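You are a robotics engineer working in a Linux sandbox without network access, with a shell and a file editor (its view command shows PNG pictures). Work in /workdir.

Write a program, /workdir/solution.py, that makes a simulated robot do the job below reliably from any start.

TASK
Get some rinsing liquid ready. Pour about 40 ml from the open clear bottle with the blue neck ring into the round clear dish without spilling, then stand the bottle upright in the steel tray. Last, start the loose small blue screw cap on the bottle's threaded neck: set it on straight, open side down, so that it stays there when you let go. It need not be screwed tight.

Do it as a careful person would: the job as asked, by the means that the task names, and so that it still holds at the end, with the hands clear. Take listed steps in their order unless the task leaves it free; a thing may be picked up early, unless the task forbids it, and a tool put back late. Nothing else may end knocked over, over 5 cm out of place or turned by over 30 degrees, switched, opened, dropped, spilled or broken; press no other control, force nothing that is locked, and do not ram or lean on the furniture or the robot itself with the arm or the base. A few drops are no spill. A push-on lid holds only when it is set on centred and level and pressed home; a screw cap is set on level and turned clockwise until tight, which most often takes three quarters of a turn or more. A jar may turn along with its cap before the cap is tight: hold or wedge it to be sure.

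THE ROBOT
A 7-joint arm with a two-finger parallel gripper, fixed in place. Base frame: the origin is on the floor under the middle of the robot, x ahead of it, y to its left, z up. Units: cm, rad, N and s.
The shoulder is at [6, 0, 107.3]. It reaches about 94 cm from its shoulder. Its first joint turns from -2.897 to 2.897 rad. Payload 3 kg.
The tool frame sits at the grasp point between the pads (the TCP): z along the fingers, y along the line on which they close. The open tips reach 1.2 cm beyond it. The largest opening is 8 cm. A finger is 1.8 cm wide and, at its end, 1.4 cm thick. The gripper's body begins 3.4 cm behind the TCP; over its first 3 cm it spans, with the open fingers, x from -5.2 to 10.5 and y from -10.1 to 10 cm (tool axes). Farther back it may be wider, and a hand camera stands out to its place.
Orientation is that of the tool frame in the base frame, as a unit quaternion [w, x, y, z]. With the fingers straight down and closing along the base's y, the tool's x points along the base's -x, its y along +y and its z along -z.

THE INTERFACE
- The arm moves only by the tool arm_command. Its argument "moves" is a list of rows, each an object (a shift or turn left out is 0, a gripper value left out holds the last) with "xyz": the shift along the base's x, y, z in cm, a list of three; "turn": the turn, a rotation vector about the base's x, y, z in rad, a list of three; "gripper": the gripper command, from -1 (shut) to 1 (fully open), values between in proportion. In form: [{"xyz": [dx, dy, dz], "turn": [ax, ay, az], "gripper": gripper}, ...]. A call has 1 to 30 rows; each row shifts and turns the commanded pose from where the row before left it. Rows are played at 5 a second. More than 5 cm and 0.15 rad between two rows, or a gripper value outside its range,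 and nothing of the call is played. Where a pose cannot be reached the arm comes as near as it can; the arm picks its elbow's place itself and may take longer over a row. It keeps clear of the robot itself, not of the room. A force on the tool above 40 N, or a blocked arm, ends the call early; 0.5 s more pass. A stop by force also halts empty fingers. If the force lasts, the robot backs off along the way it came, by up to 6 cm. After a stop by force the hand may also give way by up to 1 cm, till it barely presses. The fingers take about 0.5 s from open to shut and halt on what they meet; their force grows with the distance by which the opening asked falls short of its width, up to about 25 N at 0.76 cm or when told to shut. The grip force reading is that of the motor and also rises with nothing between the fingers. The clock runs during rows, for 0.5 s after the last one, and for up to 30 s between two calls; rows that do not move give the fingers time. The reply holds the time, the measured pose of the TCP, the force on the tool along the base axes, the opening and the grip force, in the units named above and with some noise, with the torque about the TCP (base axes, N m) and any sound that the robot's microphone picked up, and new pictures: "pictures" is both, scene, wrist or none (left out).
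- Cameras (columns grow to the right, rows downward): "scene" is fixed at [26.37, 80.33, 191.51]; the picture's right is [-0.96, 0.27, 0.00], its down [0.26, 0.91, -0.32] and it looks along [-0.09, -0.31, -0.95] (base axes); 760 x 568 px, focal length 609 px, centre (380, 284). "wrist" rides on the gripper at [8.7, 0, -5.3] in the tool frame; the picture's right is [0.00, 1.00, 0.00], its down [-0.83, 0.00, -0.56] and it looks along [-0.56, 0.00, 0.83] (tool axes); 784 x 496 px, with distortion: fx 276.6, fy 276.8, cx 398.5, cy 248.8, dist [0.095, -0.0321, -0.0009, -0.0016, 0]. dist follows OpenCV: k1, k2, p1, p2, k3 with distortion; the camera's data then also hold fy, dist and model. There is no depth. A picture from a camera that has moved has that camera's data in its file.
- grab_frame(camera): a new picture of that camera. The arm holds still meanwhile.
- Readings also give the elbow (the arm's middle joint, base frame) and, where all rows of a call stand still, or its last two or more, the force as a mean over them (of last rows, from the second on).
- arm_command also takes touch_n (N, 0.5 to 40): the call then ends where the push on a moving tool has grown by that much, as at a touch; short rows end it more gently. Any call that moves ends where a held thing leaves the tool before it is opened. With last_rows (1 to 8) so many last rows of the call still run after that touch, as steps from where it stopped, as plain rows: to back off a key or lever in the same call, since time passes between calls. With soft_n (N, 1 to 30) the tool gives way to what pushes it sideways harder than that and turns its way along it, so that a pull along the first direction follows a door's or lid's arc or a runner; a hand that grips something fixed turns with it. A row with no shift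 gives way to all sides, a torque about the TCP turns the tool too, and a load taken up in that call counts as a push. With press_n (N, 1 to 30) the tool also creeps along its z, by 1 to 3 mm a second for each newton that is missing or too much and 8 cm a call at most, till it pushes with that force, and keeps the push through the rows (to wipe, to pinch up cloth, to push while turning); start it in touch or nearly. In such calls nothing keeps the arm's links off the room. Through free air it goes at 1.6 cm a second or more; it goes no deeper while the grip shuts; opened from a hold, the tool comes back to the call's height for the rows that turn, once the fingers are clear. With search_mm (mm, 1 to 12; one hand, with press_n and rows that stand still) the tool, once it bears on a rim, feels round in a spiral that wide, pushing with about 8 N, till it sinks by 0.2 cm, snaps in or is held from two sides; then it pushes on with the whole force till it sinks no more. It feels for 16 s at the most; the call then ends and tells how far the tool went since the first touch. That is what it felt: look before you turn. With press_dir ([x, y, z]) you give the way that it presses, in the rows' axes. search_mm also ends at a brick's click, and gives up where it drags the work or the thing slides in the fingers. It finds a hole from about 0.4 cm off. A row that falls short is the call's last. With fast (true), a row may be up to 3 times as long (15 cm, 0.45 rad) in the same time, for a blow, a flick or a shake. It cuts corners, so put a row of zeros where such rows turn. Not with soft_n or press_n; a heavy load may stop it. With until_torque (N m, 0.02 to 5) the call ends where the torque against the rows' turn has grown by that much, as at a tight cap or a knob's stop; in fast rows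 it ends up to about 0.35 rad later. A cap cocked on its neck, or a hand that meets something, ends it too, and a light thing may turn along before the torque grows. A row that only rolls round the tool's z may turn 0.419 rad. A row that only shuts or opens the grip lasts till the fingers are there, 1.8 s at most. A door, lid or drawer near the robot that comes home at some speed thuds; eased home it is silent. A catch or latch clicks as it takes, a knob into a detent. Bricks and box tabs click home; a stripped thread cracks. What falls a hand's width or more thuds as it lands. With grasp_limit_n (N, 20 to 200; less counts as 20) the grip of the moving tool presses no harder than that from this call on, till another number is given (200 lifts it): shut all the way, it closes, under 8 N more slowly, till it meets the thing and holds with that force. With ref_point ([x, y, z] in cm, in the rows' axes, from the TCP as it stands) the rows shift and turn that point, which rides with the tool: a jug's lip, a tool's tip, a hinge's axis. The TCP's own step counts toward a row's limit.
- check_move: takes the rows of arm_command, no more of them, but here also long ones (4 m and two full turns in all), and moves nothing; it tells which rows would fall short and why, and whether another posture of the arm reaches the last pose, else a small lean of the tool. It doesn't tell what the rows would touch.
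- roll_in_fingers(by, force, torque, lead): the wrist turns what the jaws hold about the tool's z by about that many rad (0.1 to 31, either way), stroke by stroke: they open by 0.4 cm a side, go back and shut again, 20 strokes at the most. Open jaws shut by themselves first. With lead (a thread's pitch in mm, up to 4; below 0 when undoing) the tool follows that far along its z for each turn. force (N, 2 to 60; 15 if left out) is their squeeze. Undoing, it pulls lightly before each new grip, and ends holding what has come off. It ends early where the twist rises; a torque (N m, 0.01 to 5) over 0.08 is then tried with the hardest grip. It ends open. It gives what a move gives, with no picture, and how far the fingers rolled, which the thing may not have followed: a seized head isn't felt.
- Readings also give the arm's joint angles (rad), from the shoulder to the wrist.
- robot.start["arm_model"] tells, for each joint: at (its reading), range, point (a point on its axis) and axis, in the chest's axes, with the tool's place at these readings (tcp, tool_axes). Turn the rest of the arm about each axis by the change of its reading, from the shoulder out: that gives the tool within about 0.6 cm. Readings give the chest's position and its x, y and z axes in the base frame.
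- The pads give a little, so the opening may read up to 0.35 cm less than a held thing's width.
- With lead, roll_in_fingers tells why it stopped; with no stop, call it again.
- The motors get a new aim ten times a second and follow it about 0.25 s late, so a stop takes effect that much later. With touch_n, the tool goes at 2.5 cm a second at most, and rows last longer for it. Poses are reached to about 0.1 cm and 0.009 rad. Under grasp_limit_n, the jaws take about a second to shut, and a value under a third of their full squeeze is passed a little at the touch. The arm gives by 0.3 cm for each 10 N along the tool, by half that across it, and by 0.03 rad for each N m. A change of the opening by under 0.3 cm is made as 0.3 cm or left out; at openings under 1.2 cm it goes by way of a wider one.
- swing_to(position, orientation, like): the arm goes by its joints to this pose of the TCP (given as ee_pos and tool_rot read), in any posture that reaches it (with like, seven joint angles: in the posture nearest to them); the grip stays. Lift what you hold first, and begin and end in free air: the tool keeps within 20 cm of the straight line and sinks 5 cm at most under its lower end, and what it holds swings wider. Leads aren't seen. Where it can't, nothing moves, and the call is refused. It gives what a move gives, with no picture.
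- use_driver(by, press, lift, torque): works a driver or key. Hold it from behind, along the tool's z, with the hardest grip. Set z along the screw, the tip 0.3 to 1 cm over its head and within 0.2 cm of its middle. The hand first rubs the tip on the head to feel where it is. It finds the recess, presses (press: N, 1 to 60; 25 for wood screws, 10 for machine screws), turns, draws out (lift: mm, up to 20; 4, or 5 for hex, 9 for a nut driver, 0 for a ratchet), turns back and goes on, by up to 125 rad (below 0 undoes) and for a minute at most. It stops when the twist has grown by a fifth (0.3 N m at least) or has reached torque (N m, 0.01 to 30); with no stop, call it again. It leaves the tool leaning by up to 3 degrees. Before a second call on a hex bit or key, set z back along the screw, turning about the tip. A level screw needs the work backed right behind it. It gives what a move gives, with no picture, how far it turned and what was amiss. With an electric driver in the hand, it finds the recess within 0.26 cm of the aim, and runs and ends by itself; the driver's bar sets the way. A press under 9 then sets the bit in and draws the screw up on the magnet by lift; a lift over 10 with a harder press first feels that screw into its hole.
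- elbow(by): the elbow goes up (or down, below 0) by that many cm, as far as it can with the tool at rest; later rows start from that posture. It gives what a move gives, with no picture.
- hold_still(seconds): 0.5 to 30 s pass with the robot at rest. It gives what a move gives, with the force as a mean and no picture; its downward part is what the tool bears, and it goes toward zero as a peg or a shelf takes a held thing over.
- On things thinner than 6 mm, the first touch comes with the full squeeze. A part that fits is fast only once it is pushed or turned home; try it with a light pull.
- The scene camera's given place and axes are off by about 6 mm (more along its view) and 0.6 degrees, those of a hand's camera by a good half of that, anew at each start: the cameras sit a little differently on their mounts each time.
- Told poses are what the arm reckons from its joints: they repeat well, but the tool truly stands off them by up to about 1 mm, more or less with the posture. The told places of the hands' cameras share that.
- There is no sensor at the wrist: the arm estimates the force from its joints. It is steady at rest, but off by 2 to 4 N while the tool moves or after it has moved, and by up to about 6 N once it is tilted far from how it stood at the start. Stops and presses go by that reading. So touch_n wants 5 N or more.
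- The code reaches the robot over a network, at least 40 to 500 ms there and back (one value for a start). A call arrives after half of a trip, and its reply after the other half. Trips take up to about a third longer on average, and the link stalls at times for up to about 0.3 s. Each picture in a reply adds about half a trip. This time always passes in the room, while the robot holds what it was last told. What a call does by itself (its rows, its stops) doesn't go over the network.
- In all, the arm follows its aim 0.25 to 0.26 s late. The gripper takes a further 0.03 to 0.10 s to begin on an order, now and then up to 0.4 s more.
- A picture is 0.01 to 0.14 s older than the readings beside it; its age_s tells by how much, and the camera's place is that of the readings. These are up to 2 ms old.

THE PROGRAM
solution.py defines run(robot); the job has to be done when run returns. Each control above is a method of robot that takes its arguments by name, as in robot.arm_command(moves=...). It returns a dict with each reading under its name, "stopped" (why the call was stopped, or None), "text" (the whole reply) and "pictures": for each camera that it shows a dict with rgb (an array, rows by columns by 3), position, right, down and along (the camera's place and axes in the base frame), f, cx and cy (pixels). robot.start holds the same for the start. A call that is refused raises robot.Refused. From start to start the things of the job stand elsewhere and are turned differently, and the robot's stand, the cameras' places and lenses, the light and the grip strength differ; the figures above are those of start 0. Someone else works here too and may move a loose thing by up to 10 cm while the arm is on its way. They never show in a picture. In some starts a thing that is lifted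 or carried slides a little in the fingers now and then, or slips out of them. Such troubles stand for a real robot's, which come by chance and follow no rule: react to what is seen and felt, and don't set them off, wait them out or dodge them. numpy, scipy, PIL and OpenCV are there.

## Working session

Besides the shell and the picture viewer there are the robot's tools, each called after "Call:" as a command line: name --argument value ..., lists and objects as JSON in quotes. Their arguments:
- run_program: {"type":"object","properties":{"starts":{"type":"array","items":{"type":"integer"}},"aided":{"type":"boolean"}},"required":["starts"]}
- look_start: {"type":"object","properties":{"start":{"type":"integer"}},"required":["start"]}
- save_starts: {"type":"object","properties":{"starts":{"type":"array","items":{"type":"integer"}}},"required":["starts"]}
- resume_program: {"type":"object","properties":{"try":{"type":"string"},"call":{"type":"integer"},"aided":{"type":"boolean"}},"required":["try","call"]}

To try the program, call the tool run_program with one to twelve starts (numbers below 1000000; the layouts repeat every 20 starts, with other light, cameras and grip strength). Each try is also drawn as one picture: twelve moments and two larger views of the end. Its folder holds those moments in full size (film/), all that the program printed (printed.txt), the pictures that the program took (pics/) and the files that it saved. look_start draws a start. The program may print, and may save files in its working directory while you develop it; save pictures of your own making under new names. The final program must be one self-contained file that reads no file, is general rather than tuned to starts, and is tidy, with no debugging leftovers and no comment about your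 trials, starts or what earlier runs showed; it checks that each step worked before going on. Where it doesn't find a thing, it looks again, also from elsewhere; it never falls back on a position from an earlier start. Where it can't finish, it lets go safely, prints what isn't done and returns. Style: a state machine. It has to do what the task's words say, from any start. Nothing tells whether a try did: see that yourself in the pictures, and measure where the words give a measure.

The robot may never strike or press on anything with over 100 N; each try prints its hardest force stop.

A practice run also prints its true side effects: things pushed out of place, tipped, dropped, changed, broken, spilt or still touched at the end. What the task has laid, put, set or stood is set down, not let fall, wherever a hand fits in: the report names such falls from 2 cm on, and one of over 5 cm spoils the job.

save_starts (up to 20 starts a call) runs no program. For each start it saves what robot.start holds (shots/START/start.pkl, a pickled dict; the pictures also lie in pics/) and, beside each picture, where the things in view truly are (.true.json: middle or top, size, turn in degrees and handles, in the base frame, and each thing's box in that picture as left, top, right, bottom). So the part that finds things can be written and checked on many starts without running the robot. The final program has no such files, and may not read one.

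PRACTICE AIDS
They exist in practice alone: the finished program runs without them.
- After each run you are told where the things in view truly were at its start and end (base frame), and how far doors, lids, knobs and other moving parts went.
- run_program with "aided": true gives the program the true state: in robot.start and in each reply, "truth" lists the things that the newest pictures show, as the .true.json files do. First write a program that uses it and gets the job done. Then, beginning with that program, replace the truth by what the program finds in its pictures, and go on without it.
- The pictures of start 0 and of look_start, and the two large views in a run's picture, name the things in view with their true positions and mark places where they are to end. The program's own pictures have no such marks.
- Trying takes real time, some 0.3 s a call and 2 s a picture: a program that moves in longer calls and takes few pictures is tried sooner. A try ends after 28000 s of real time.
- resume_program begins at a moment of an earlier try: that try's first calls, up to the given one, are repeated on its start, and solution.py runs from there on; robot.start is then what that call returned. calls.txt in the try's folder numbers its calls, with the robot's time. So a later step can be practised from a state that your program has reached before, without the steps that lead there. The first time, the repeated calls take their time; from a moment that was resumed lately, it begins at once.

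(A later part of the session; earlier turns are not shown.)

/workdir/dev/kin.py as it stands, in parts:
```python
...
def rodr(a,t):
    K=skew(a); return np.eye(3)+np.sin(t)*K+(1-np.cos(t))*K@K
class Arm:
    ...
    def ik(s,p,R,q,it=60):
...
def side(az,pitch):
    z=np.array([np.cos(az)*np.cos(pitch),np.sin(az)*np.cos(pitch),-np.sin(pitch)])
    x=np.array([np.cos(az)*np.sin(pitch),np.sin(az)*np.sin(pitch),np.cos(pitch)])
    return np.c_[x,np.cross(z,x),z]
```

```bash
cd /workdir/dev; cat > base.py <<'EOF'
import pickle, json, time
import cv2
class Bot:
    def __init__(s,robot):
        s.r=robot; s.last=robot.start; s.arm=Arm(robot.start); s.n=0; s.log=[]
        s.sync()
    def sync(s):
        s.p=np.array(s.last['ee_pos'],float); s.R=s.measR()
    def measR(s):
        w,x,y,z=s.last['tool_rot']; return Rot.from_quat([x,y,z,w]).as_matrix()
    def rec(s,rep,tag=''):
        s.last=rep
        if tag:
            err=np.array(rep['ee_pos'])-s.p; er=Rot.from_matrix(s.measR()@s.R.T).as_rotvec()
            print(tag,'t',rep['time_s'],'err',err.round(2),er.round(3),'F',rep['ft_force'],'T',rep['wrist_torque'],'w',rep['gripper_width'],rep['gripper_force'],'q',rep['joint angles'],rep['stopped'] or '')
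        d={k:v for k,v in rep.items()}
        d['tag']=tag; d['cmd']=(s.p.copy(),s.R.copy()); s.log.append(d)
        return rep
    def save(s):
        pickle.dump(s.log,open('log.pkl','wb'))
    def move(s,p=None,R=None,v=3.,w=0.1,g=None,tag='mv',pics='none',ref=None,**kw):
        p=s.p if p is None else np.array(p,float); R=s.R if R is None else R
        rv=Rot.from_matrix(R@s.R.T).as_rotvec()
        n=max(1,int(np.ceil(max(np.linalg.norm(p-s.p)/v,np.linalg.norm(rv)/w))))
        rows=[{'xyz':((p-s.p)/n).tolist(),'turn':(rv/n).tolist()} for i in range(n)]
        if g is not None: rows[0]['gripper']=g
        s.p,s.R=p,R
        for i in range(0,n,30):
            last=i+30>=n
            rep=s.r.arm_command(moves=rows[i:i+30],pictures=pics if last else 'none',**kw)
            if rep['stopped']: break
        s.rec(rep,tag)
        if rep['stopped']: s.sync()
        return rep
    def path(s,poses,tag='path',pics='none',**kw):
        rows=[]
        for p,R in poses:
            rows.append({'xyz':(p-s.p).tolist(),'turn':Rot.from_matrix(R@s.R.T).as_rotvec().tolist()}); s.p,s.R=p,R
        for i in range(0,len(rows),30):
            last=i+30>=len(rows)
            rep=s.r.arm_command(moves=rows[i:i+30],pictures=pics if last else 'none',**kw)
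            if rep['stopped']: break
        s.rec(rep,tag)
        if rep['stopped']: s.sync()
        return rep
    def grip(s,g,n=4,tag='grip',pics='none',**kw):
        return s.rec(s.r.arm_command(moves=[{'gripper':g}]+[{}]*n,pictures=pics,**kw),tag)
    def hold(s,t,tag='hold'):
        return s.rec(s.r.hold_still(seconds=t),tag)
    def shot(s,cam='wrist',tag='shot'):
        rep=s.r.grab_frame(camera=cam)
        m=dict(s.last); m.update(rep); return s.rec(m,tag)
def truth(rep,name):
    for t in rep['truth'] if isinstance(rep['truth'],list) else rep['truth']['things']:
        if t['name']==name: return t
EOF
cat > e1.py <<'EOF'
def run(robot):
    b=Bot(robot)
    try: go(b,robot)
    finally: b.save()
def go(b,robot):
    print(robot.start['truth'])
    B=np.array(truth(robot.start,'alcohol bottle')['centre']); D=np.array(truth(robot.start,'rinsing dish')['centre'])
    az=np.arctan2(B[1],B[0]-6)-np.radians(60)
    R=side(az,0); f=R[:,2]
    G=np.array([B[0],B[1],86+8.])
    b.move(G-f*12+[0,0,16],side(az,np.radians(45)),pics='both')
    print(b.last['text']); print(b.last.get('truth'))
    b.move(G-f*12+[0,0,8],side(az,np.radians(0)),pics='both')
    b.move(G-f*12+[0,0,3],side(az,np.radians(-10)),pics='wrist')
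    b.move(G-f*12,R,pics='both')
    b.move(G-f*6,R,pics='wrist')
    b.move(G,R,v=1.5,pics='both')
    b.hold(2);b.hold(2);print(b.last['text'])
    b.grip(-1,6,pics='wrist',grasp_limit_n=40)
    b.hold(2)
    b.move(G+[0,0,6],v=1,pics='both')
    for i in range(3): b.hold(2)
    b.hold(10)
    L=np.array([6.8,0,0])
    lip0=G+[0,0,6]+R@L
    left=np.cross([0,0,1],f)
    # pour by roll; bottle tips toward -left
    tgt=np.array([D[0],D[1],86+12.5])+left*1.5
    az2=np.arctan2(D[1],D[0]-6)-np.radians(50)
    R2=side(az2,0); f2=R2[:,2]; left=np.cross([0,0,1],f2)
    tgt=np.array([D[0],D[1],86+12.5])+left*1.5
    def pose(th):
        Rt=rodr(f2,np.radians(th))@R2
        z=max(tgt[2],86+12.0+6.8*np.cos(np.radians(th)))
        return np.array([tgt[0],tgt[1],z])-Rt@L,Rt
    b.move(*pose(0),v=2,w=0.06,pics='both')
    b.hold(3)
    b.path([pose(t) for t in np.linspace(0,50,16)[1:]],pics='both')
    for th in range(54,92,2):
        b.path([pose(th-1),pose(th)],tag=f'th{th}',pics='wrist')
        b.hold(1);b.hold(2)
        b.shot('wrist' if th%8 else 'scene')
        print(b.last.get('truth'))
    b.path([pose(t) for t in np.linspace(90,0,21)[1:]],pics='both')
    b.hold(3)
    b.move(*pose(0)[:1],pics='both')
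    b.move(G+[0,0,6],R,v=2,w=0.06,pics='wrist')
    b.hold(3)
    b.move(G+[0,0,0.1],v=1)
    b.grip(1,pics='wrist')
    b.move(G-f*12,pics='both')
    b.move(G-f*12+[0,0,20])
EOF
cat kin.py base.py e1.py > ../solution.py
```

```text
(no output)
```

Call:
run_program --starts '[13]' --aided true

```text
start 13: the program ran to its end; ended at 186 s after 103 calls; force stops 0; side effects: none; picture: runs/002_start13/film.png
truly, at the start (base frame, cm): alcohol bottle middle [22.5, 60.0, 93.4], turned 178.0 degrees; rinsing dish middle [52.2, 62.0, 88.0], turned -134.0 degrees; steel parts tray top [9.3, 66.8, 86.3], turned -4.0 degrees; lid middle [7.0, 55.0, 86.8], turned 0.0 degrees; steel parts tray middle [9.3, 66.8, 87.1], turned -2.0 degrees
truly, at the end (base frame, cm): alcohol bottle middle [22.5, 60.0, 93.4], turned 178.0 degrees; rinsing dish middle [52.2, 62.0, 88.0], turned -134.0 degrees; steel parts tray top [9.3, 66.8, 86.3], turned -4.0 degrees; lid middle [7.0, 55.0, 86.8], turned 0.0 degrees; steel parts tray middle [9.3, 66.8, 87.1], turned -2.0 degrees
truly, parts that move: cell tester button slides from 0 (shut) to 2 (open) mm: -0 at the start, -0 to -0 on the way, -0 at the end; alcohol spray bottle trigger turns from 0 (shut) to 20 (open) degrees: -0 at the start, -0 to -0 on the way, -0 at the end
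3], 'size': [11.6, 7.6], 'yaw': -4.0}, {'name': 'lid', 'centre': [7.0, 55.0, 86.8], 'size': [3.0, 3.0, 1.6], 'yaw': 0.0, 'tilt': 0, 'foot_top_z': [86.0, 87.6]}, {'name': 'sponge', 'centre': [62.0, 78.0, 87.6], 'corners': [[66.0, 81.6, 87.7], [57.1, 80.3, 86.3], [58.0, 74.4, 87.7], [66.9, 75.7, 88.9]], 'top_z': 89.2}, {'name': 'precision screwdriver', 'centre': [33.5, 82.1, 86.8], 'size': [1.7, 1.6, 13.6], 'yaw': -104.0, 'tilt': 90, 'foot_top_z': [85.8, 87.9]}, {'name': 'cell tester button', 'centre': [42.8, 88.5, 88.2], 'handles': [[42.8, 88.5, 88.4]], 'moves': 'slides', 'axis': [0.0, 0.0, -1.0], 'now': -0.0, 'shut_open': [0.0, 0.2]}, {'name': 'alcohol spray bottle trigger', 'centre': [79.5, 78.3, 104.0], 'handles': [[79.1, 77.8, 103.5]], 'moves': 'turns', 'axis': [0.87, -0.5, 0.0], 'pivot': [79.7, 78.7, 106.3], 'now': -0.0, 'shut_open': [0.0, 20.0]}, {'name': 'wire splice', 'centre': [18.0, 75.5, 86.3], 'size': [12.1, 1.8, 0.8], 'yaw': -5.0, 'tilt': 2, 'foot_top_z': [85.9, 86.8]}]
path t 166.1 err [ -7.94 -10.18  20.43] [-1.447  0.577  1.671] F [0.2, 1.8, 1.1] T [-0.07, 0.09, -0.1] w 0.0 27.1 q [0.478, 0.202, 0.469, 1.599, 0.101, 1.176, 1.854] 
hold t 169.9 err [ -7.94 -10.17  20.43] [-1.447  0.575  1.67 ] F [0.0, 2.1, 1.8] T [-0.12, 0.09, -0.08] w 0.0 27.2 q [0.478, 0.202, 0.469, 1.599, 0.101, 1.176, 1.854] 
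mv t 170.8 err [ -7.94 -10.17  20.43] [-1.447  0.575  1.67 ] F [0.0, 2.2, 1.8] T [-0.13, 0.08, -0.07] w 0.0 26.6 q [0.478, 0.202, 0.469, 1.599, 0.101, 1.176, 1.854] 
mv t 174.6 err [ -7.85 -10.15  20.35] [-1.532  0.283  1.665] F [-0.6, 0.1, -0.1] T [0.07, 0.05, 0.11] w 0.0 26.3 q [0.648, -0.389, 0.604, 2.117, 0.412, 1.164, 1.868] 
hold t 178.4 err [ -7.87 -10.14  20.37] [-1.532  0.283  1.665] F [-0.8, -0.4, -0.1] T [0.19, -0.04, 0.09] w 0.0 27.6 q [0.648, -0.387, 0.602, 2.117, 0.412, 1.164, 1.866] 
mv t 180.2 err [ -7.87 -10.12  20.44] [-1.531  0.282  1.668] F [0.0, 0.3, 0.9] T [0.04, 0.14, 0.01] w 0.0 26.6 q [0.654, -0.367, 0.635, 2.244, 0.435, 1.018, 1.84] 
grip t 182.3 err [ -7.86 -10.13  20.42] [-1.531  0.282  1.668] F [-0.8, 0.2, 0.3] T [0.04, 0.06, -0.05] w 7.98 0.1 q [0.654, -0.367, 0.635, 2.244, 0.435, 1.018, 1.84] 
mv t 184.0 err [ -7.9  -10.2   20.44] [-1.533  0.281  1.663] F [0.9, 0.5, 1.2] T [0.05, 0.17, 0.04] w 7.98 0.0 q [0.782, -0.572, 0.716, 2.361, 0.553, 1.045, 1.977] 
mv t 185.6 err [ -7.85 -10.15  11.25] [-1.534  0.283  1.664] F [0.7, 1.6, -1.6] T [-0.08, 0.1, -0.05] w 7.98 0.1 q [0.841, -0.545, 0.581, 2.105, 0.435, 1.288, 2.066]
```

```bash
cd /workdir/runs/002_start13; ls . pics | head -30; grep -v "^\[{" printed.txt | cut -c1-260 | head -30; head -8 calls.txt | cut -c1-250
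```

```text
.:
calls.txt
film
film.png
log.pkl
pics
printed.txt
solution.py

pics:
000_scene.json
000_scene.png
000_wrist.json
000_wrist.png
001_scene.json
001_scene.png
001_wrist.json
001_wrist.png
002_scene.json
002_scene.png
002_wrist.json
002_wrist.png
003_wrist.json
003_wrist.png
004_scene.json
004_scene.png
004_wrist.json
004_wrist.png
005_wrist.json
005_wrist.png
mv t 2.5 err [ -7.93 -10.11   7.53] [-0.814 -0.102  1.952] F [-1.0, 0.6, 0.3] T [0.03, -0.05, 0.01] w 8.0 0.0 q [0.838, -0.606, 0.693, 2.33, 0.379, 1.025, 2.073] 
time_s: 2.5
ee_pos: [2.96, 46.86, 117.53]
tool_rot: [-0.017, 0.355, 0.923, 0.146]
ft_force: [-1.0, 0.6, 0.3]
wrist_torque: [0.03, -0.05, 0.01]
gripper_width: 8.0
gripper_force: 0.0
joint angles: [0.838, -0.606, 0.693, 2.33, 0.379, 1.025, 2.073]
elbow: [-6.5, -5.99, 136.9]
out of reach, approached as far as the arm can: row 9 (row 9: the arm would meet the robot's body; short by 0.6 cm and 0.087 rad)
joints allow a turn about the tool's z of: [0.0, -6.283]
chest position: [0.01, -0.0, 107.29]
chest axes: [[1.0, 0.0, 0.0], [0.0, 1.0, 0.0], [0.0, 0.0, 1.0]]
mv t 3.5 err [ -7.95 -10.11  15.52] [-1.629  0.16   1.53 ] F [-1.1, 0.6, 0.3] T [0.03, -0.06, 0.01] w 8.0 0.0 q [0.84, -0.604, 0.693, 2.33, 0.379, 1.025, 2.073] 
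mv t 4.6 err [ -7.95 -10.13  20.42] [-1.794  0.219  1.404] F [-0.9, 0.8, 0.8] T [0.01, 0.01, 0.03] w 8.0 0.1 q [0.84, -0.604, 0.693, 2.332, 0.379, 1.021, 2.072] 
mv t 5.9 err [ -7.96 -10.14  20.38] [-1.531  0.285  1.672] F [-1.4, 0.5, -0.6] T [0.1, -0.11, 0.0] w 8.0 0.0 q [0.81, -0.555, 0.695, 2.358, 0.536, 1.04, 1.99] 
mv t 7.3 err [ -7.9  -10.15  20.37] [-1.533  0.285  1.674] F [-0.4, 0.7, -0.8] T [0.1, -0.01, 0.01] w 8.0 0.0 q [0.74, -0.464, 0.651, 2.314, 0.487, 1.026, 1.906] 
mv t 9.1 err [ -7.91 -10.13  20.35] [-1.532  0.283  1.673] F [1.0, 0.6, -0.8] T [0.09, 0.12, -0.01] w 8.0 0.1 q [0.672, -0.36, 0.621, 2.246, 0.428, 1.016, 1.841] 
hold t 11.9 err [ -7.96 -10.17  20.38] [-1.532  0.283  1.673] F [0.5, -0.1, 0.1] T [0.09, 0.08, 0.04] w 8.0 0.0 q [0.672, -0.361, 0.621, 2.248, 0.428, 1.016, 1.843] 
hold t 14.6 err [ -7.96 -10.17  20.38] [-1.532  0.283  1.673] F [0.5, -0.1, 0.1] T [0.08, 0.07, 0.04] w 8.0 0.1 q [0.672, -0.361, 0.621, 2.248, 0.428, 1.016, 1.843] 
time_s: 14.6
ee_pos: [14.54, 49.83, 114.38]
tool_rot: [-0.087, 0.365, 0.922, 0.097]
ft_force: [0.5, -0.1, 0.1]
mean force: [0.53, -0.07, 0.14]
wrist_torque: [0.08, 0.07, 0.04]
gripper_width: 8.0
gripper_force: 0.1
joint angles: [0.672, -0.361, 0.621, 2.248, 0.428, 1.016, 1.843]
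1 2.5 s arm_command
2 3.5 s arm_command
3 4.6 s arm_command
4 5.9 s arm_command
5 7.3 s arm_command
6 9.1 s arm_command
7 11.9 s hold_still
8 14.6 s hold_still
```

```bash
cd /workdir/runs/002_start13; python3 -c "
import pickle
L=pickle.load(open('log.pkl','rb'))
print(L[6].keys())
for d in L:
    if d['tag']=='hold': print(d['time_s'],d.get('mean force'),d['ft_force'],d['wrist_torque'])
" | head -40
```

```text
dict_keys(['stopped', 'text', 'time_s', 'ee_pos', 'tool_rot', 'ft_force', 'mean force', 'wrist_torque', 'gripper_width', 'gripper_force', 'joint angles', 'elbow', 'chest position', 'chest axes', 'truth', 'pictures', 'tag', 'cmd'])
11.9 [0.58, -0.04, 0.16] [0.5, -0.1, 0.1] [0.09, 0.08, 0.04]
14.6 [0.53, -0.07, 0.14] [0.5, -0.1, 0.1] [0.08, 0.07, 0.04]
19.8 [0.48, -0.05, 0.2] [0.5, 0.0, 0.2] [0.07, 0.07, 0.05]
24.5 [-0.35, 0.34, -0.76] [-0.4, 0.3, -0.8] [0.04, 0.02, -0.01]
27.2 [-0.36, 0.34, -0.79] [-0.3, 0.4, -0.8] [0.03, 0.02, -0.02]
29.8 [-0.34, 0.35, -0.84] [-0.3, 0.4, -0.9] [0.03, 0.02, -0.02]
40.5 [-0.33, 0.38, -0.93] [-0.3, 0.4, -1.0] [0.03, 0.03, -0.02]
48.0 [-1.49, -0.22, -0.57] [-1.5, -0.2, -0.6] [0.16, -0.08, 0.1]
54.7 [-0.39, -0.32, 0.65] [-0.4, -0.3, 0.7] [0.32, 0.07, -0.07]
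57.3 [-0.39, -0.3, 0.64] [-0.4, -0.3, 0.7] [0.32, 0.07, -0.07]
60.4 [1.58, 0.47, 0.52] [1.6, 0.5, 0.6] [0.16, 0.19, 0.02]
63.2 [1.6, 0.47, 0.53] [1.6, 0.4, 0.5] [0.16, 0.2, 0.02]
66.3 [0.31, -0.02, 1.22] [0.3, 0.0, 1.2] [0.13, 0.09, -0.07]
68.9 [0.27, 0.0, 1.23] [0.3, 0.0, 1.2] [0.13, 0.09, -0.07]
72.0 [-0.2, 1.81, 1.0] [-0.2, 1.8, 1.0] [0.17, 0.0, -0.07]
74.7 [-0.22, 1.8, 1.01] [-0.2, 1.8, 1.0] [0.18, -0.01, -0.08]
77.7 [1.36, 1.16, 1.04] [1.4, 1.2, 1.1] [0.09, 0.16, 0.04]
80.4 [1.36, 1.17, 1.02] [1.4, 1.2, 1.0] [0.09, 0.16, 0.04]
83.5 [1.52, 1.05, -0.1] [1.5, 1.1, -0.1] [0.28, 0.08, 0.12]
86.2 [1.47, 1.06, -0.1] [1.4, 1.1, -0.1] [0.28, 0.09, 0.12]
89.2 [1.01, 2.11, 0.58] [1.0, 2.1, 0.6] [0.19, 0.14, 0.08]
91.9 [1.02, 2.13, 0.57] [1.0, 2.2, 0.6] [0.18, 0.14, 0.08]
95.0 [0.67, 0.57, 0.03] [0.7, 0.6, 0.0] [0.23, 0.2, 0.06]
97.6 [0.7, 0.56, 0.05] [0.7, 0.6, 0.1] [0.22, 0.19, 0.06]
100.8 [0.31, 0.82, 0.65] [0.3, 0.8, 0.6] [0.15, 0.11, -0.11]
103.5 [0.3, 0.84, 0.68] [0.3, 0.8, 0.7] [0.15, 0.11, -0.11]
106.6 [0.08, 1.1, 1.45] [0.1, 1.1, 1.4] [0.17, 0.07, 0.01]
109.2 [0.06, 1.07, 1.48] [0.1, 1.0, 1.4] [0.17, 0.06, 0.01]
112.3 [-0.3, 0.34, 0.21] [-0.3, 0.3, 0.2] [0.33, 0.05, -0.25]
115.0 [-0.29, 0.35, 0.21] [-0.3, 0.4, 0.2] [0.33, 0.05, -0.25]
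118.1 [-0.95, 0.92, 0.35] [-1.0, 0.9, 0.4] [0.21, 0.11, -0.12]
120.7 [-0.98, 0.93, 0.32] [-1.0, 1.0, 0.3] [0.22, 0.11, -0.12]
123.8 [0.38, 1.01, -0.72] [0.4, 1.0, -0.8] [0.51, 0.17, 0.01]
126.5 [0.39, 1.05, -0.74] [0.4, 1.1, -0.8] [0.51, 0.17, 0.01]
129.7 [0.29, 0.32, 0.24] [0.3, 0.3, 0.2] [0.31, 0.08, -0.02]
132.3 [0.3, 0.33, 0.25] [0.3, 0.4, 0.2] [0.31, 0.08, -0.02]
135.4 [1.25, 0.86, -0.23] [1.2, 0.9, -0.2] [0.36, 0.08, -0.06]
138.2 [1.27, 0.85, -0.24] [1.3, 0.8, -0.3] [0.36, 0.08, -0.05]
141.3 [1.47, 0.83, -0.47] [1.5, 0.8, -0.5] [0.44, 0.01, 0.16]
```

```bash
cd /workdir/dev; cat >> base.py <<'EOF'
def swing(b,p,R,seed,tag='swing'):
    q,ok=b.arm.ik(np.array(p,float),R,seed); print('ik',ok,q.round(2))
    x,y,z,w=Rot.from_matrix(R).as_quat()
    rep=b.r.swing_to(position=list(map(float,p)),orientation=[w,x,y,z],like=q.tolist())
    b.p,b.R=np.array(p,float),R
    return b.rec(rep,tag)
EOF
python3 - <<'EOF'
s=open('e1.py').read()
s=s.replace("""    b.move(G-f*12+[0,0,16],side(az,np.radians(45)),pics='both')
    print(b.last['text']); print(b.last.get('truth'))
""","""    swing(b,G-f*12+[0,0,16],side(az,np.radians(45)),[az+1.05+0.3,0.4,-0.1,2.1,-1.55,1.15,-0.7]); b.shot()
""").replace("        print(b.last.get('truth'))\n","").replace("    print(robot.start['truth'])\n","").replace("b.hold(1);b.hold(2)","b.hold(0.5);b.hold(2)")
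open('e1.py','w').write(s)
b=open('base.py').read()
b=b.replace("rep['ft_force'],'T'","rep.get('mean force',rep['ft_force']),'T'")
b=b.replace("        d={k:v","        if 'out of reach' in rep['text']: print([l for l in rep['text'].split('\\n') if 'reach' in l])\n        d={k:v")
open('base.py','w').write(b)
EOF
cat kin.py base.py e1.py > ../solution.py
```

```text
(no output)
```

Call:
run_program --starts '[13]' --aided true

```text
start 13: the program ran to its end; ended at 180 s after 104 calls; force stops 0; side effects: spilled 38 ml or g; dish was pushed out of place; something was spilt; picture: runs/003_start13/film.png
truly, at the start (base frame, cm): alcohol bottle middle [22.5, 60.0, 93.4], turned 178.0 degrees; rinsing dish middle [52.2, 62.0, 88.0], turned -134.0 degrees; steel parts tray top [9.3, 66.8, 86.3], turned -4.0 degrees; lid middle [7.0, 55.0, 86.8], turned 0.0 degrees; steel parts tray middle [9.3, 66.8, 87.1], turned -2.0 degrees
truly, at the end (base frame, cm): alcohol bottle middle [22.5, 60.0, 93.4], turned 179.0 degrees; rinsing dish middle [50.9, 56.9, 88.0], turned 170.0 degrees; steel parts tray top [9.3, 66.8, 86.3], turned -4.0 degrees; lid middle [7.0, 55.0, 86.8], turned 0.0 degrees; steel parts tray middle [9.3, 66.8, 87.1], turned -2.0 degrees; wire splice middle [18.0, 75.5, 86.3], turned -5.0 degrees; green circuit board middle [5.0, 76.0, 86.7], turned 5.0 degrees; blue circuit board middle [5.0, 87.0, 86.7], turned 12.0 degrees; precision screwdriver middle [33.5, 82.1, 86.8], turned -104.0 degrees; red circuit board middle [16.0, 90.0, 86.7], turned -8.0 degrees
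truly, parts that move: cell tester button slides from 0 (shut) to 2 (open) mm: -0 at the start, -0 to -0 on the way, -0 at the end; alcohol spray bottle trigger turns from 0 (shut) to 20 (open) degrees: -0 at the start, -0 to -0 on the way, -0 at the end; hot air gun switch turns from -12 (shut) to 12 (open) degrees: -12 at the start, -12 to -12 on the way, -12 at the end

hold t 149.5 err [ 0.04 -0.11  0.07] [0.004 0.    0.001] F [-0.08, -0.78, -3.15] T [0.08, 0.09, 0.07] w 5.38 34.2 q [1.136, 0.965, 0.073, 1.21, -1.887, 1.234, 0.613] 
shot t 149.5 err [ 0.04 -0.11  0.07] [0.004 0.    0.001] F [-0.08, -0.78, -3.15] T [0.08, 0.09, 0.07] w 5.38 34.2 q [1.136, 0.965, 0.073, 1.21, -1.887, 1.234, 0.613] 
th90 t 150.8 err [ 0.02 -0.09  0.12] [-0.002 -0.002  0.002] F [0.4, -1.2, -3.3] T [0.05, 0.07, 0.03] w 5.38 33.9 q [1.134, 0.96, 0.073, 1.211, -1.887, 1.234, 0.639] 
hold t 152.0 err [ 0.02 -0.08  0.08] [-0.002 -0.002  0.002] F [0.39, -1.15, -3.23] T [0.05, 0.07, 0.03] w 5.38 34.3 q [1.134, 0.962, 0.073, 1.211, -1.887, 1.234, 0.639] 
hold t 154.7 err [ 0.02 -0.08  0.08] [-0.002 -0.002  0.002] F [0.4, -1.17, -3.18] T [0.05, 0.07, 0.02] w 5.38 34.6 q [1.134, 0.962, 0.073, 1.211, -1.887, 1.234, 0.639] 
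shot t 154.7 err [ 0.02 -0.08  0.08] [-0.002 -0.002  0.002] F [0.4, -1.17, -3.18] T [0.05, 0.07, 0.02] w 5.38 34.6 q [1.134, 0.962, 0.073, 1.211, -1.887, 1.234, 0.639] 
path t 159.7 err [0.03 0.   0.02] [ 0.003  0.001 -0.004] F [0.4, 0.0, 0.4] T [0.12, 0.15, -0.05] w 5.38 34.7 q [1.19, 0.773, -0.066, 1.536, -1.878, 1.19, -0.757] 
hold t 163.5 err [ 0.03 -0.01  0.03] [ 0.006  0.002 -0.004] F [0.48, 0.68, -1.44] T [0.18, 0.15, -0.08] w 5.38 34.6 q [1.19, 0.773, -0.066, 1.536, -1.878, 1.19, -0.757] 
mv t 164.3 err [ 0.03 -0.01  0.03] [ 0.006  0.002 -0.001] F [0.5, 0.71, -1.49] T [0.17, 0.15, -0.08] w 5.38 34.3 q [1.19, 0.773, -0.066, 1.536, -1.878, 1.19, -0.757] 
mv t 168.2 err [0.15 0.   0.01] [ 0.004  0.005 -0.001] F [0.0, -0.4, -3.1] T [0.19, 0.09, 0.01] w 5.38 34.6 q [1.464, 0.415, 0.162, 2.089, -1.778, 1.492, -0.635] 
hold t 171.9 err [0.14 0.02 0.02] [ 0.004  0.005 -0.001] F [-0.1, -0.56, -3.06] T [0.19, 0.1, 0.02] w 5.38 34.7 q [1.464, 0.415, 0.161, 2.089, -1.778, 1.492, -0.635] 
mv t 173.9 err [ 0.08 -0.01  0.09] [ 0.004  0.003 -0.001] F [1.3, 1.5, -2.3] T [0.17, 0.06, 0.02] w 5.38 34.0 q [1.471, 0.545, 0.157, 2.054, -1.798, 1.524, -0.546] 
grip t 175.8 err [ 0.1  -0.01  0.07] [0.005 0.004 0.   ] F [1.32, 1.45, -1.42] T [0.17, 0.07, 0.03] w 7.98 0.1 q [1.471, 0.545, 0.157, 2.054, -1.798, 1.524, -0.546] 
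mv t 177.5 err [ 0.09 -0.02  0.09] [ 0.005  0.005 -0.   ] F [0.8, 0.7, -3.3] T [0.08, -0.03, -0.12] w 7.98 0.0 q [1.604, 0.536, 0.274, 2.091, -1.627, 1.695, -0.527] 
mv t 179.7 err [ 0.09 -0.04  0.06] [ 0.002  0.005 -0.003] F [1.1, 0.7, -0.3] T [0.04, 0.25, -0.18] w 7.98 0.0 q [1.548, 0.131, 0.325, 2.131, -1.573, 1.628, -0.88]
```

View /workdir/runs/003_start13/film.png

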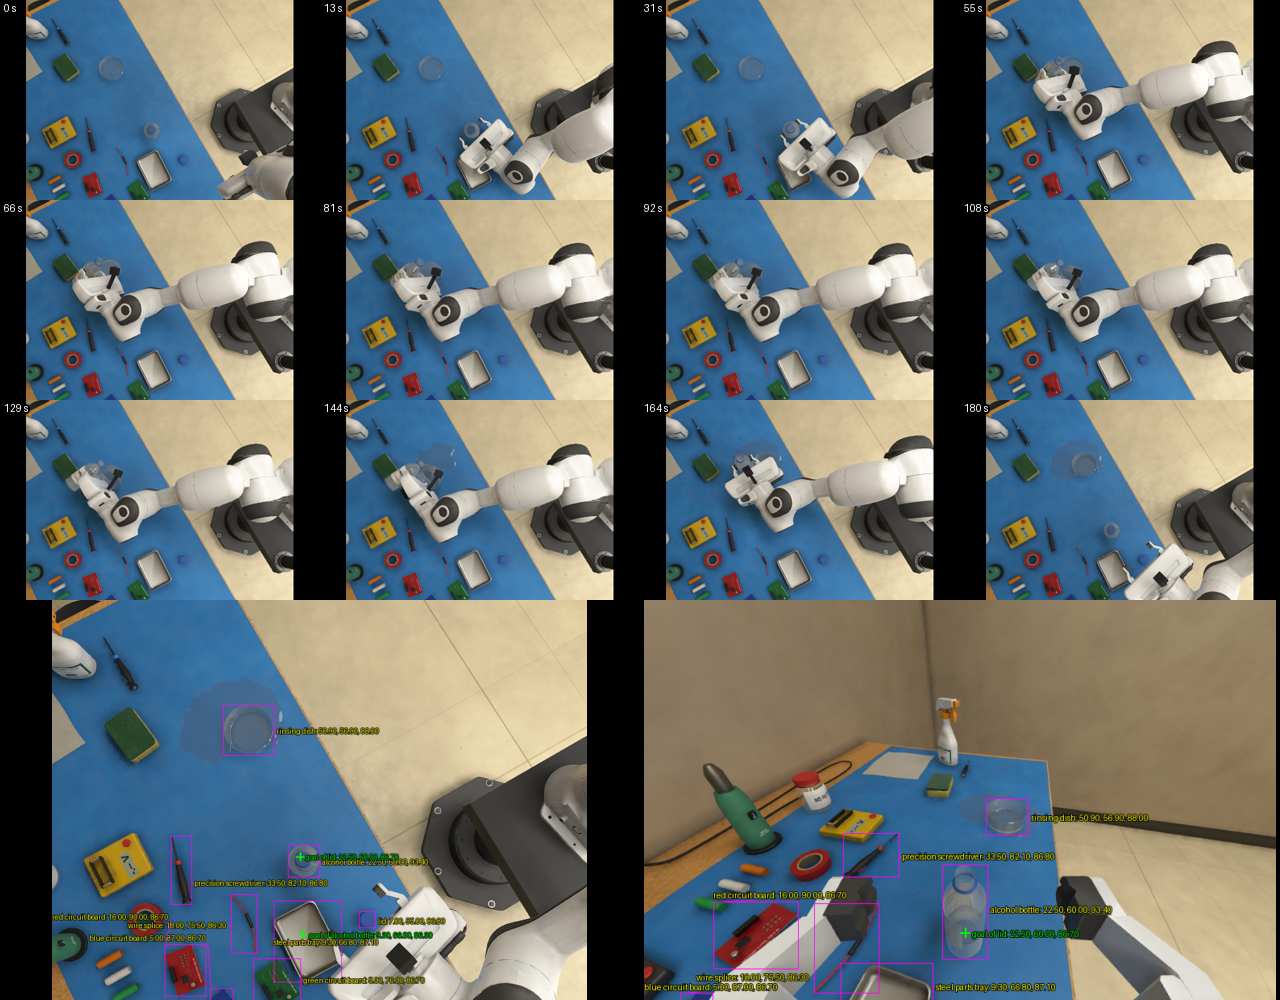

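```bash
cd /workdir/runs/003_start13; cut -c1-200 printed.txt | head -22; python3 -c "
import pickle
L=pickle.load(open('log.pkl','rb'))
for i,d in enumerate(L):
    if d['pictures']: print(i,d['tag'],list(d['pictures']),end='; ')
print()
for i,d in enumerate(L):
    if 22<i<100 and d['tag']!='shot': print(d['tag'],d.get('mean force',d['ft_force'])[2],end='; ')
"; ls film
```

```text
ik True [ 1.64  0.01  0.05  2.09 -0.9   1.11 -1.26]
swing t 4.6 err [-0.02  0.04  0.03] [-0.004  0.001 -0.001] F [1.4, -1.2, -0.3] T [0.08, 0.3, 0.14] w 8.0 0.0 q [1.436, 0.014, 0.253, 2.084, -0.895, 1.119, -1.264] 
shot t 4.6 err [-0.02  0.04  0.03] [-0.004  0.001 -0.001] F [1.4, -1.2, -0.3] T [0.08, 0.3, 0.14] w 8.0 0.0 q [1.436, 0.014, 0.253, 2.084, -0.895, 1.119, -1.264] 
mv t 7.3 err [-0.02  0.03  0.04] [0.001 0.    0.002] F [-0.1, 0.3, -0.2] T [0.09, 0.17, -0.07] w 8.0 0.0 q [1.6, 0.358, 0.278, 2.136, -1.602, 1.669, -0.656] 
mv t 8.5 err [-0.03 -0.01  0.07] [ 0.005  0.001 -0.003] F [1.3, -1.3, -0.1] T [0.12, 0.14, 0.12] w 8.0 0.0 q [1.66, 0.553, 0.237, 2.082, -1.688, 1.85, -0.531] 
mv t 9.7 err [ 0.01  0.03 -0.03] [ 0.001 -0.004 -0.003] F [1.1, 0.8, -1.4] T [0.09, 0.24, 0.05] w 8.0 0.0 q [1.606, 0.545, 0.274, 2.086, -1.628, 1.705, -0.531] 
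mv t 11.1 err [ 0.03 -0.06 -0.03] [ 0.    -0.001 -0.003] F [0.0, -0.9, -0.7] T [-0.03, 0.24, 0.02] w 8.0 0.0 q [1.534, 0.541, 0.22, 2.082, -1.716, 1.62, -0.539] 
mv t 12.9 err [ 0.02 -0.08  0.01] [ 0.    -0.001 -0.003] F [-1.1, -1.2, -0.9] T [0.12, 0.13, -0.04] w 8.0 0.1 q [1.464, 0.552, 0.168, 2.053, -1.801, 1.538, -0.55] 
hold t 15.7 err [-0.03 -0.08  0.02] [ 0.    -0.001 -0.003] F [-1.14, -1.2, -0.89] T [0.11, 0.14, -0.05] w 8.0 0.1 q [1.466, 0.552, 0.168, 2.053, -1.801, 1.538, -0.55] 
hold t 18.4 err [-0.03 -0.08  0.02] [ 0.    -0.001 -0.003] F [-1.15, -1.19, -0.87] T [0.11, 0.13, -0.05] w 8.0 0.1 q [1.466, 0.552, 0.168, 2.053, -1.801, 1.538, -0.55] 
time_s: 18.4
ee_pos: [22.47, 59.92, 94.02]
tool_rot: [-0.089, 0.701, 0.089, 0.702]
ft_force: [-1.2, -1.2, -0.8]
mean force: [-1.15, -1.19, -0.87]
wrist_torque: [0.11, 0.13, -0.05]
gripper_width: 8.0
gripper_force: 0.1
joint angles: [1.466, 0.552, 0.168, 2.053, -1.801, 1.538, -0.55]
elbow: [7.11, 23.49, 130.0]
chest position: [0.01, -0.0, 107.29]
chest axes: [[1.0, 0.0, 0.0], [0.0, 1.0, 0.0], [0.0, 0.0, 1.0]]
1 shot ['wrist']; 2 mv ['scene', 'wrist']; 3 mv ['wrist']; 4 mv ['scene', 'wrist']; 5 mv ['wrist']; 6 mv ['scene', 'wrist']; 9 grip ['wrist']; 11 mv ['scene', 'wrist']; 16 mv ['scene', 'wrist']; 18 path ['scene', 'wrist']; 19 th54 ['wrist']; 22 shot ['wrist']; 23 th56 ['wrist']; 26 shot ['scene']; 27 th58 ['wrist']; 30 shot ['wrist']; 31 th60 ['wrist']; 34 shot ['wrist']; 35 th62 ['wrist']; 38 shot ['wrist']; 39 th64 ['wrist']; 42 shot ['scene']; 43 th66 ['wrist']; 46 shot ['wrist']; 47 th68 ['wrist']; 50 shot ['wrist']; 51 th70 ['wrist']; 54 shot ['wrist']; 55 th72 ['wrist']; 58 shot ['scene']; 59 th74 ['wrist']; 62 shot ['wrist']; 63 th76 ['wrist']; 66 shot ['wrist']; 67 th78 ['wrist']; 70 shot ['wrist']; 71 th80 ['wrist'];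 74 shot ['scene']; 75 th82 ['wrist']; 78 shot ['wrist']; 79 th84 ['wrist']; 82 shot ['wrist']; 83 th86 ['wrist']; 86 shot ['wrist']; 87 th88 ['wrist']; 90 shot ['scene']; 91 th90 ['wrist']; 94 shot ['wrist']; 95 path ['scene', 'wrist']; 97 mv ['scene', 'wrist']; 98 mv ['wrist']; 101 grip ['wrist']; 102 mv ['scene', 'wrist']; 
th56 10.8; hold 10.71; hold 10.28; th58 11.8; hold 10.57; hold 9.08; th60 -2.6; hold -2.9; hold -2.86; th62 -1.6; hold -1.65; hold -1.68; th64 -2.2; hold -1.98; hold -1.95; th66 -2.9; hold -2.8; hold -2.78; th68 -3.8; hold -3.79; hold -3.77; th70 -3.8; hold -3.68; hold -3.65; th72 -1.3; hold -1.5; hold -1.55; th74 -1.9; hold -1.88; hold -1.86; th76 -2.2; hold -2.26; hold -2.34; th78 -2.3; hold -2.34; hold -2.47; th80 -2.4; hold -2.42; hold -2.44; th82 -1.8; hold -2.16; hold -2.19; th84 -2.6; hold -2.56; hold -2.49; th86 -2.7; hold -2.69; hold -2.63; th88 -2.5; hold -3.11; hold -3.15; th90 -3.3; hold -3.23; hold -3.18; path 0.4; hold -1.44; mv -1.49; mv -3.1; hold -3.06; 00_0s.png
01_13s.png
02_31s.png
03_55s.png
04_66s.png
05_81s.png
06_92s.png
07_108s.png
08_129s.png
09_144s.png
10_164s.png
11_180s.png
```

```bash
cd /workdir/dev; cat > mos.py <<'EOF'
import pickle,sys,cv2,numpy as np
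def mosaic(ims,cols,out,labels=None,scale=1):
    ims=[cv2.resize(np.ascontiguousarray(i),None,fx=scale,fy=scale,interpolation=cv2.INTER_CUBIC if scale>1 else cv2.INTER_AREA) for i in ims]
    h=max(i.shape[0] for i in ims); w=max(i.shape[1] for i in ims)
    T=[]
    for k,i in enumerate(ims):
        if i.ndim==2: i=np.dstack([i]*3)
        t=np.zeros((h,w,3),np.uint8); t[:i.shape[0],:i.shape[1]]=i
        if labels: cv2.putText(t,str(labels[k]),(4,16),0,0.55,(255,255,0),2)
        T.append(t)
    while len(T)%cols: T.append(T[0]*0)
    cv2.imwrite(out,np.vstack([np.hstack(T[i:i+cols]) for i in range(0,len(T),cols)])[:,:,::-1])
if __name__=='__main__':
    L=pickle.load(open(f'/workdir/runs/{sys.argv[1]}/log.pkl','rb'))
    idx=[int(x) for x in sys.argv[3].split(',')]
    cols=int(sys.argv[4]); sc=float(sys.argv[5])
    crop=[int(x) for x in sys.argv[6].split(',')] if len(sys.argv)>6 else (0,0,9999,9999)
    mosaic([L[i]['pictures'][sys.argv[2]]['rgb'][crop[1]:crop[3],crop[0]:crop[2]] for i in idx],cols,'/workdir/pics/v.png',[f"{i} {L[i]['tag']}" for i in idx],sc)
EOF
python3 mos.py 003_start13 wrist 2,4,5,9,16,18 2 1
```

```text
(no output)
```

View /workdir/pics/v.png

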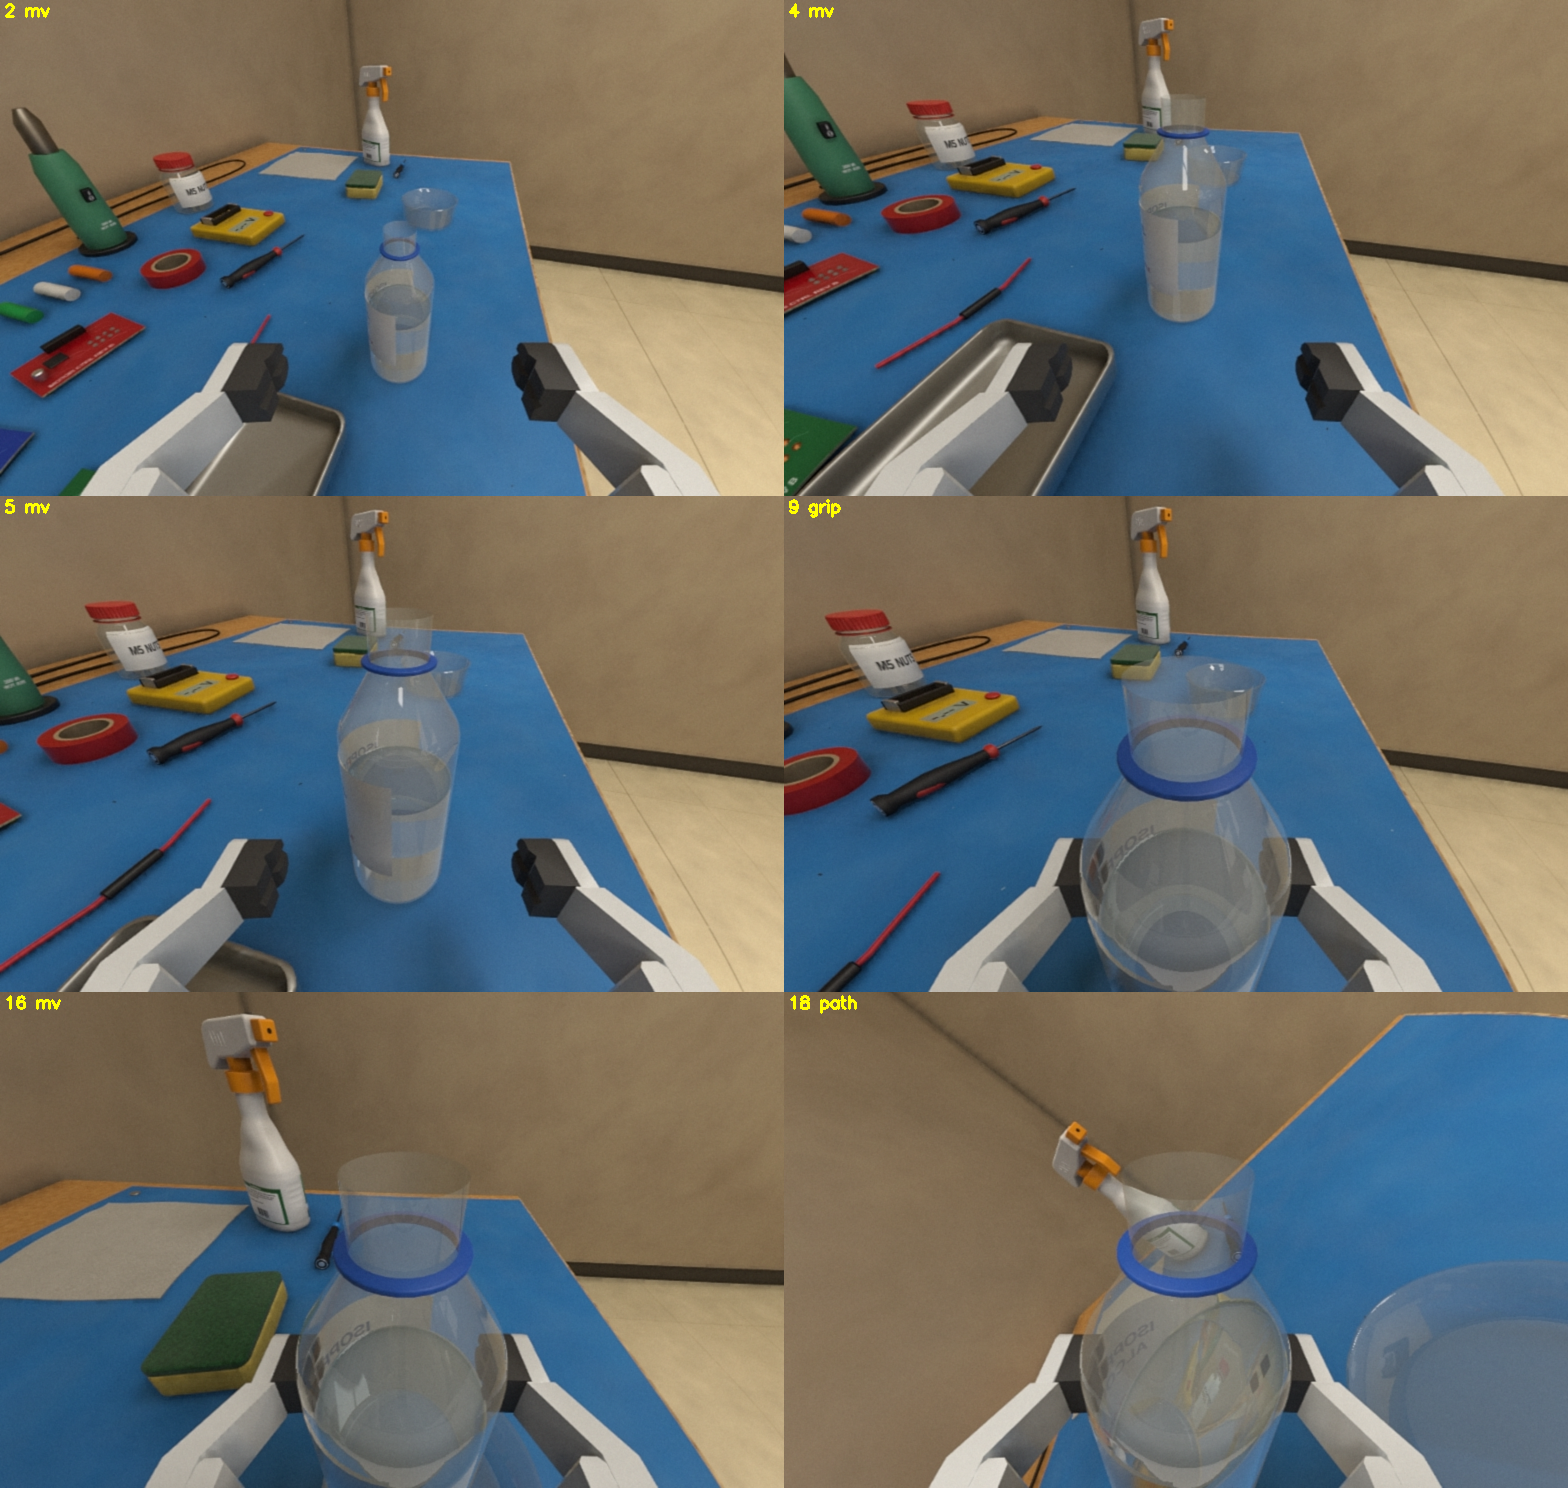

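```bash
cd /workdir/dev; python3 mos.py 003_start13 wrist 30,46,54,62,66,70,78,82,94 3 1 270,120,784,496
```

```text
(no output)
```

View /workdir/pics/v.png

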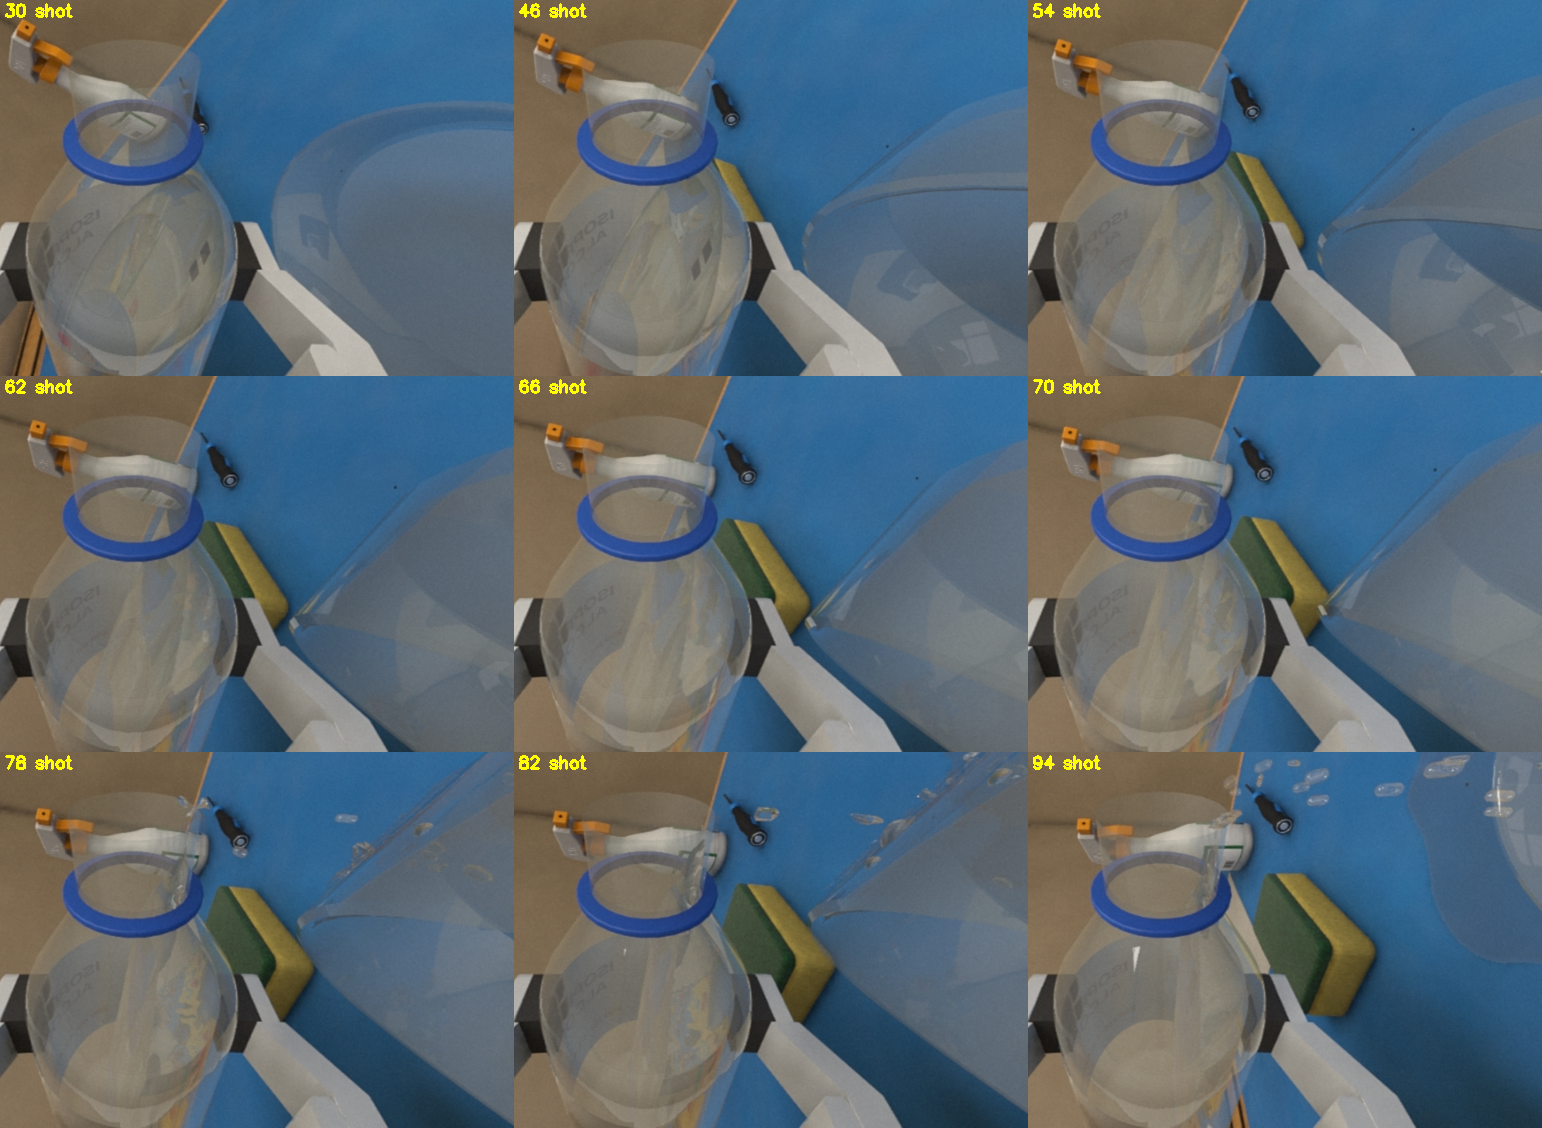

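```bash
cd /workdir/dev; python3 - <<'EOF'
import pickle,cv2,numpy as np
from mos import mosaic
L=pickle.load(open('/workdir/runs/003_start13/log.pkl','rb'))
def enh(im): return np.clip((im.astype(float)-60)*2.2,0,255).astype(np.uint8)
ims=[enh(L[i]['pictures']['wrist']['rgb'][y0:y0+310,290:510]) for i,y0 in ((5,100),(9,150),(101,150))]
mosaic(ims,3,'/workdir/pics/v.png',None,2.4)
EOF
```

```text
(no output)
```

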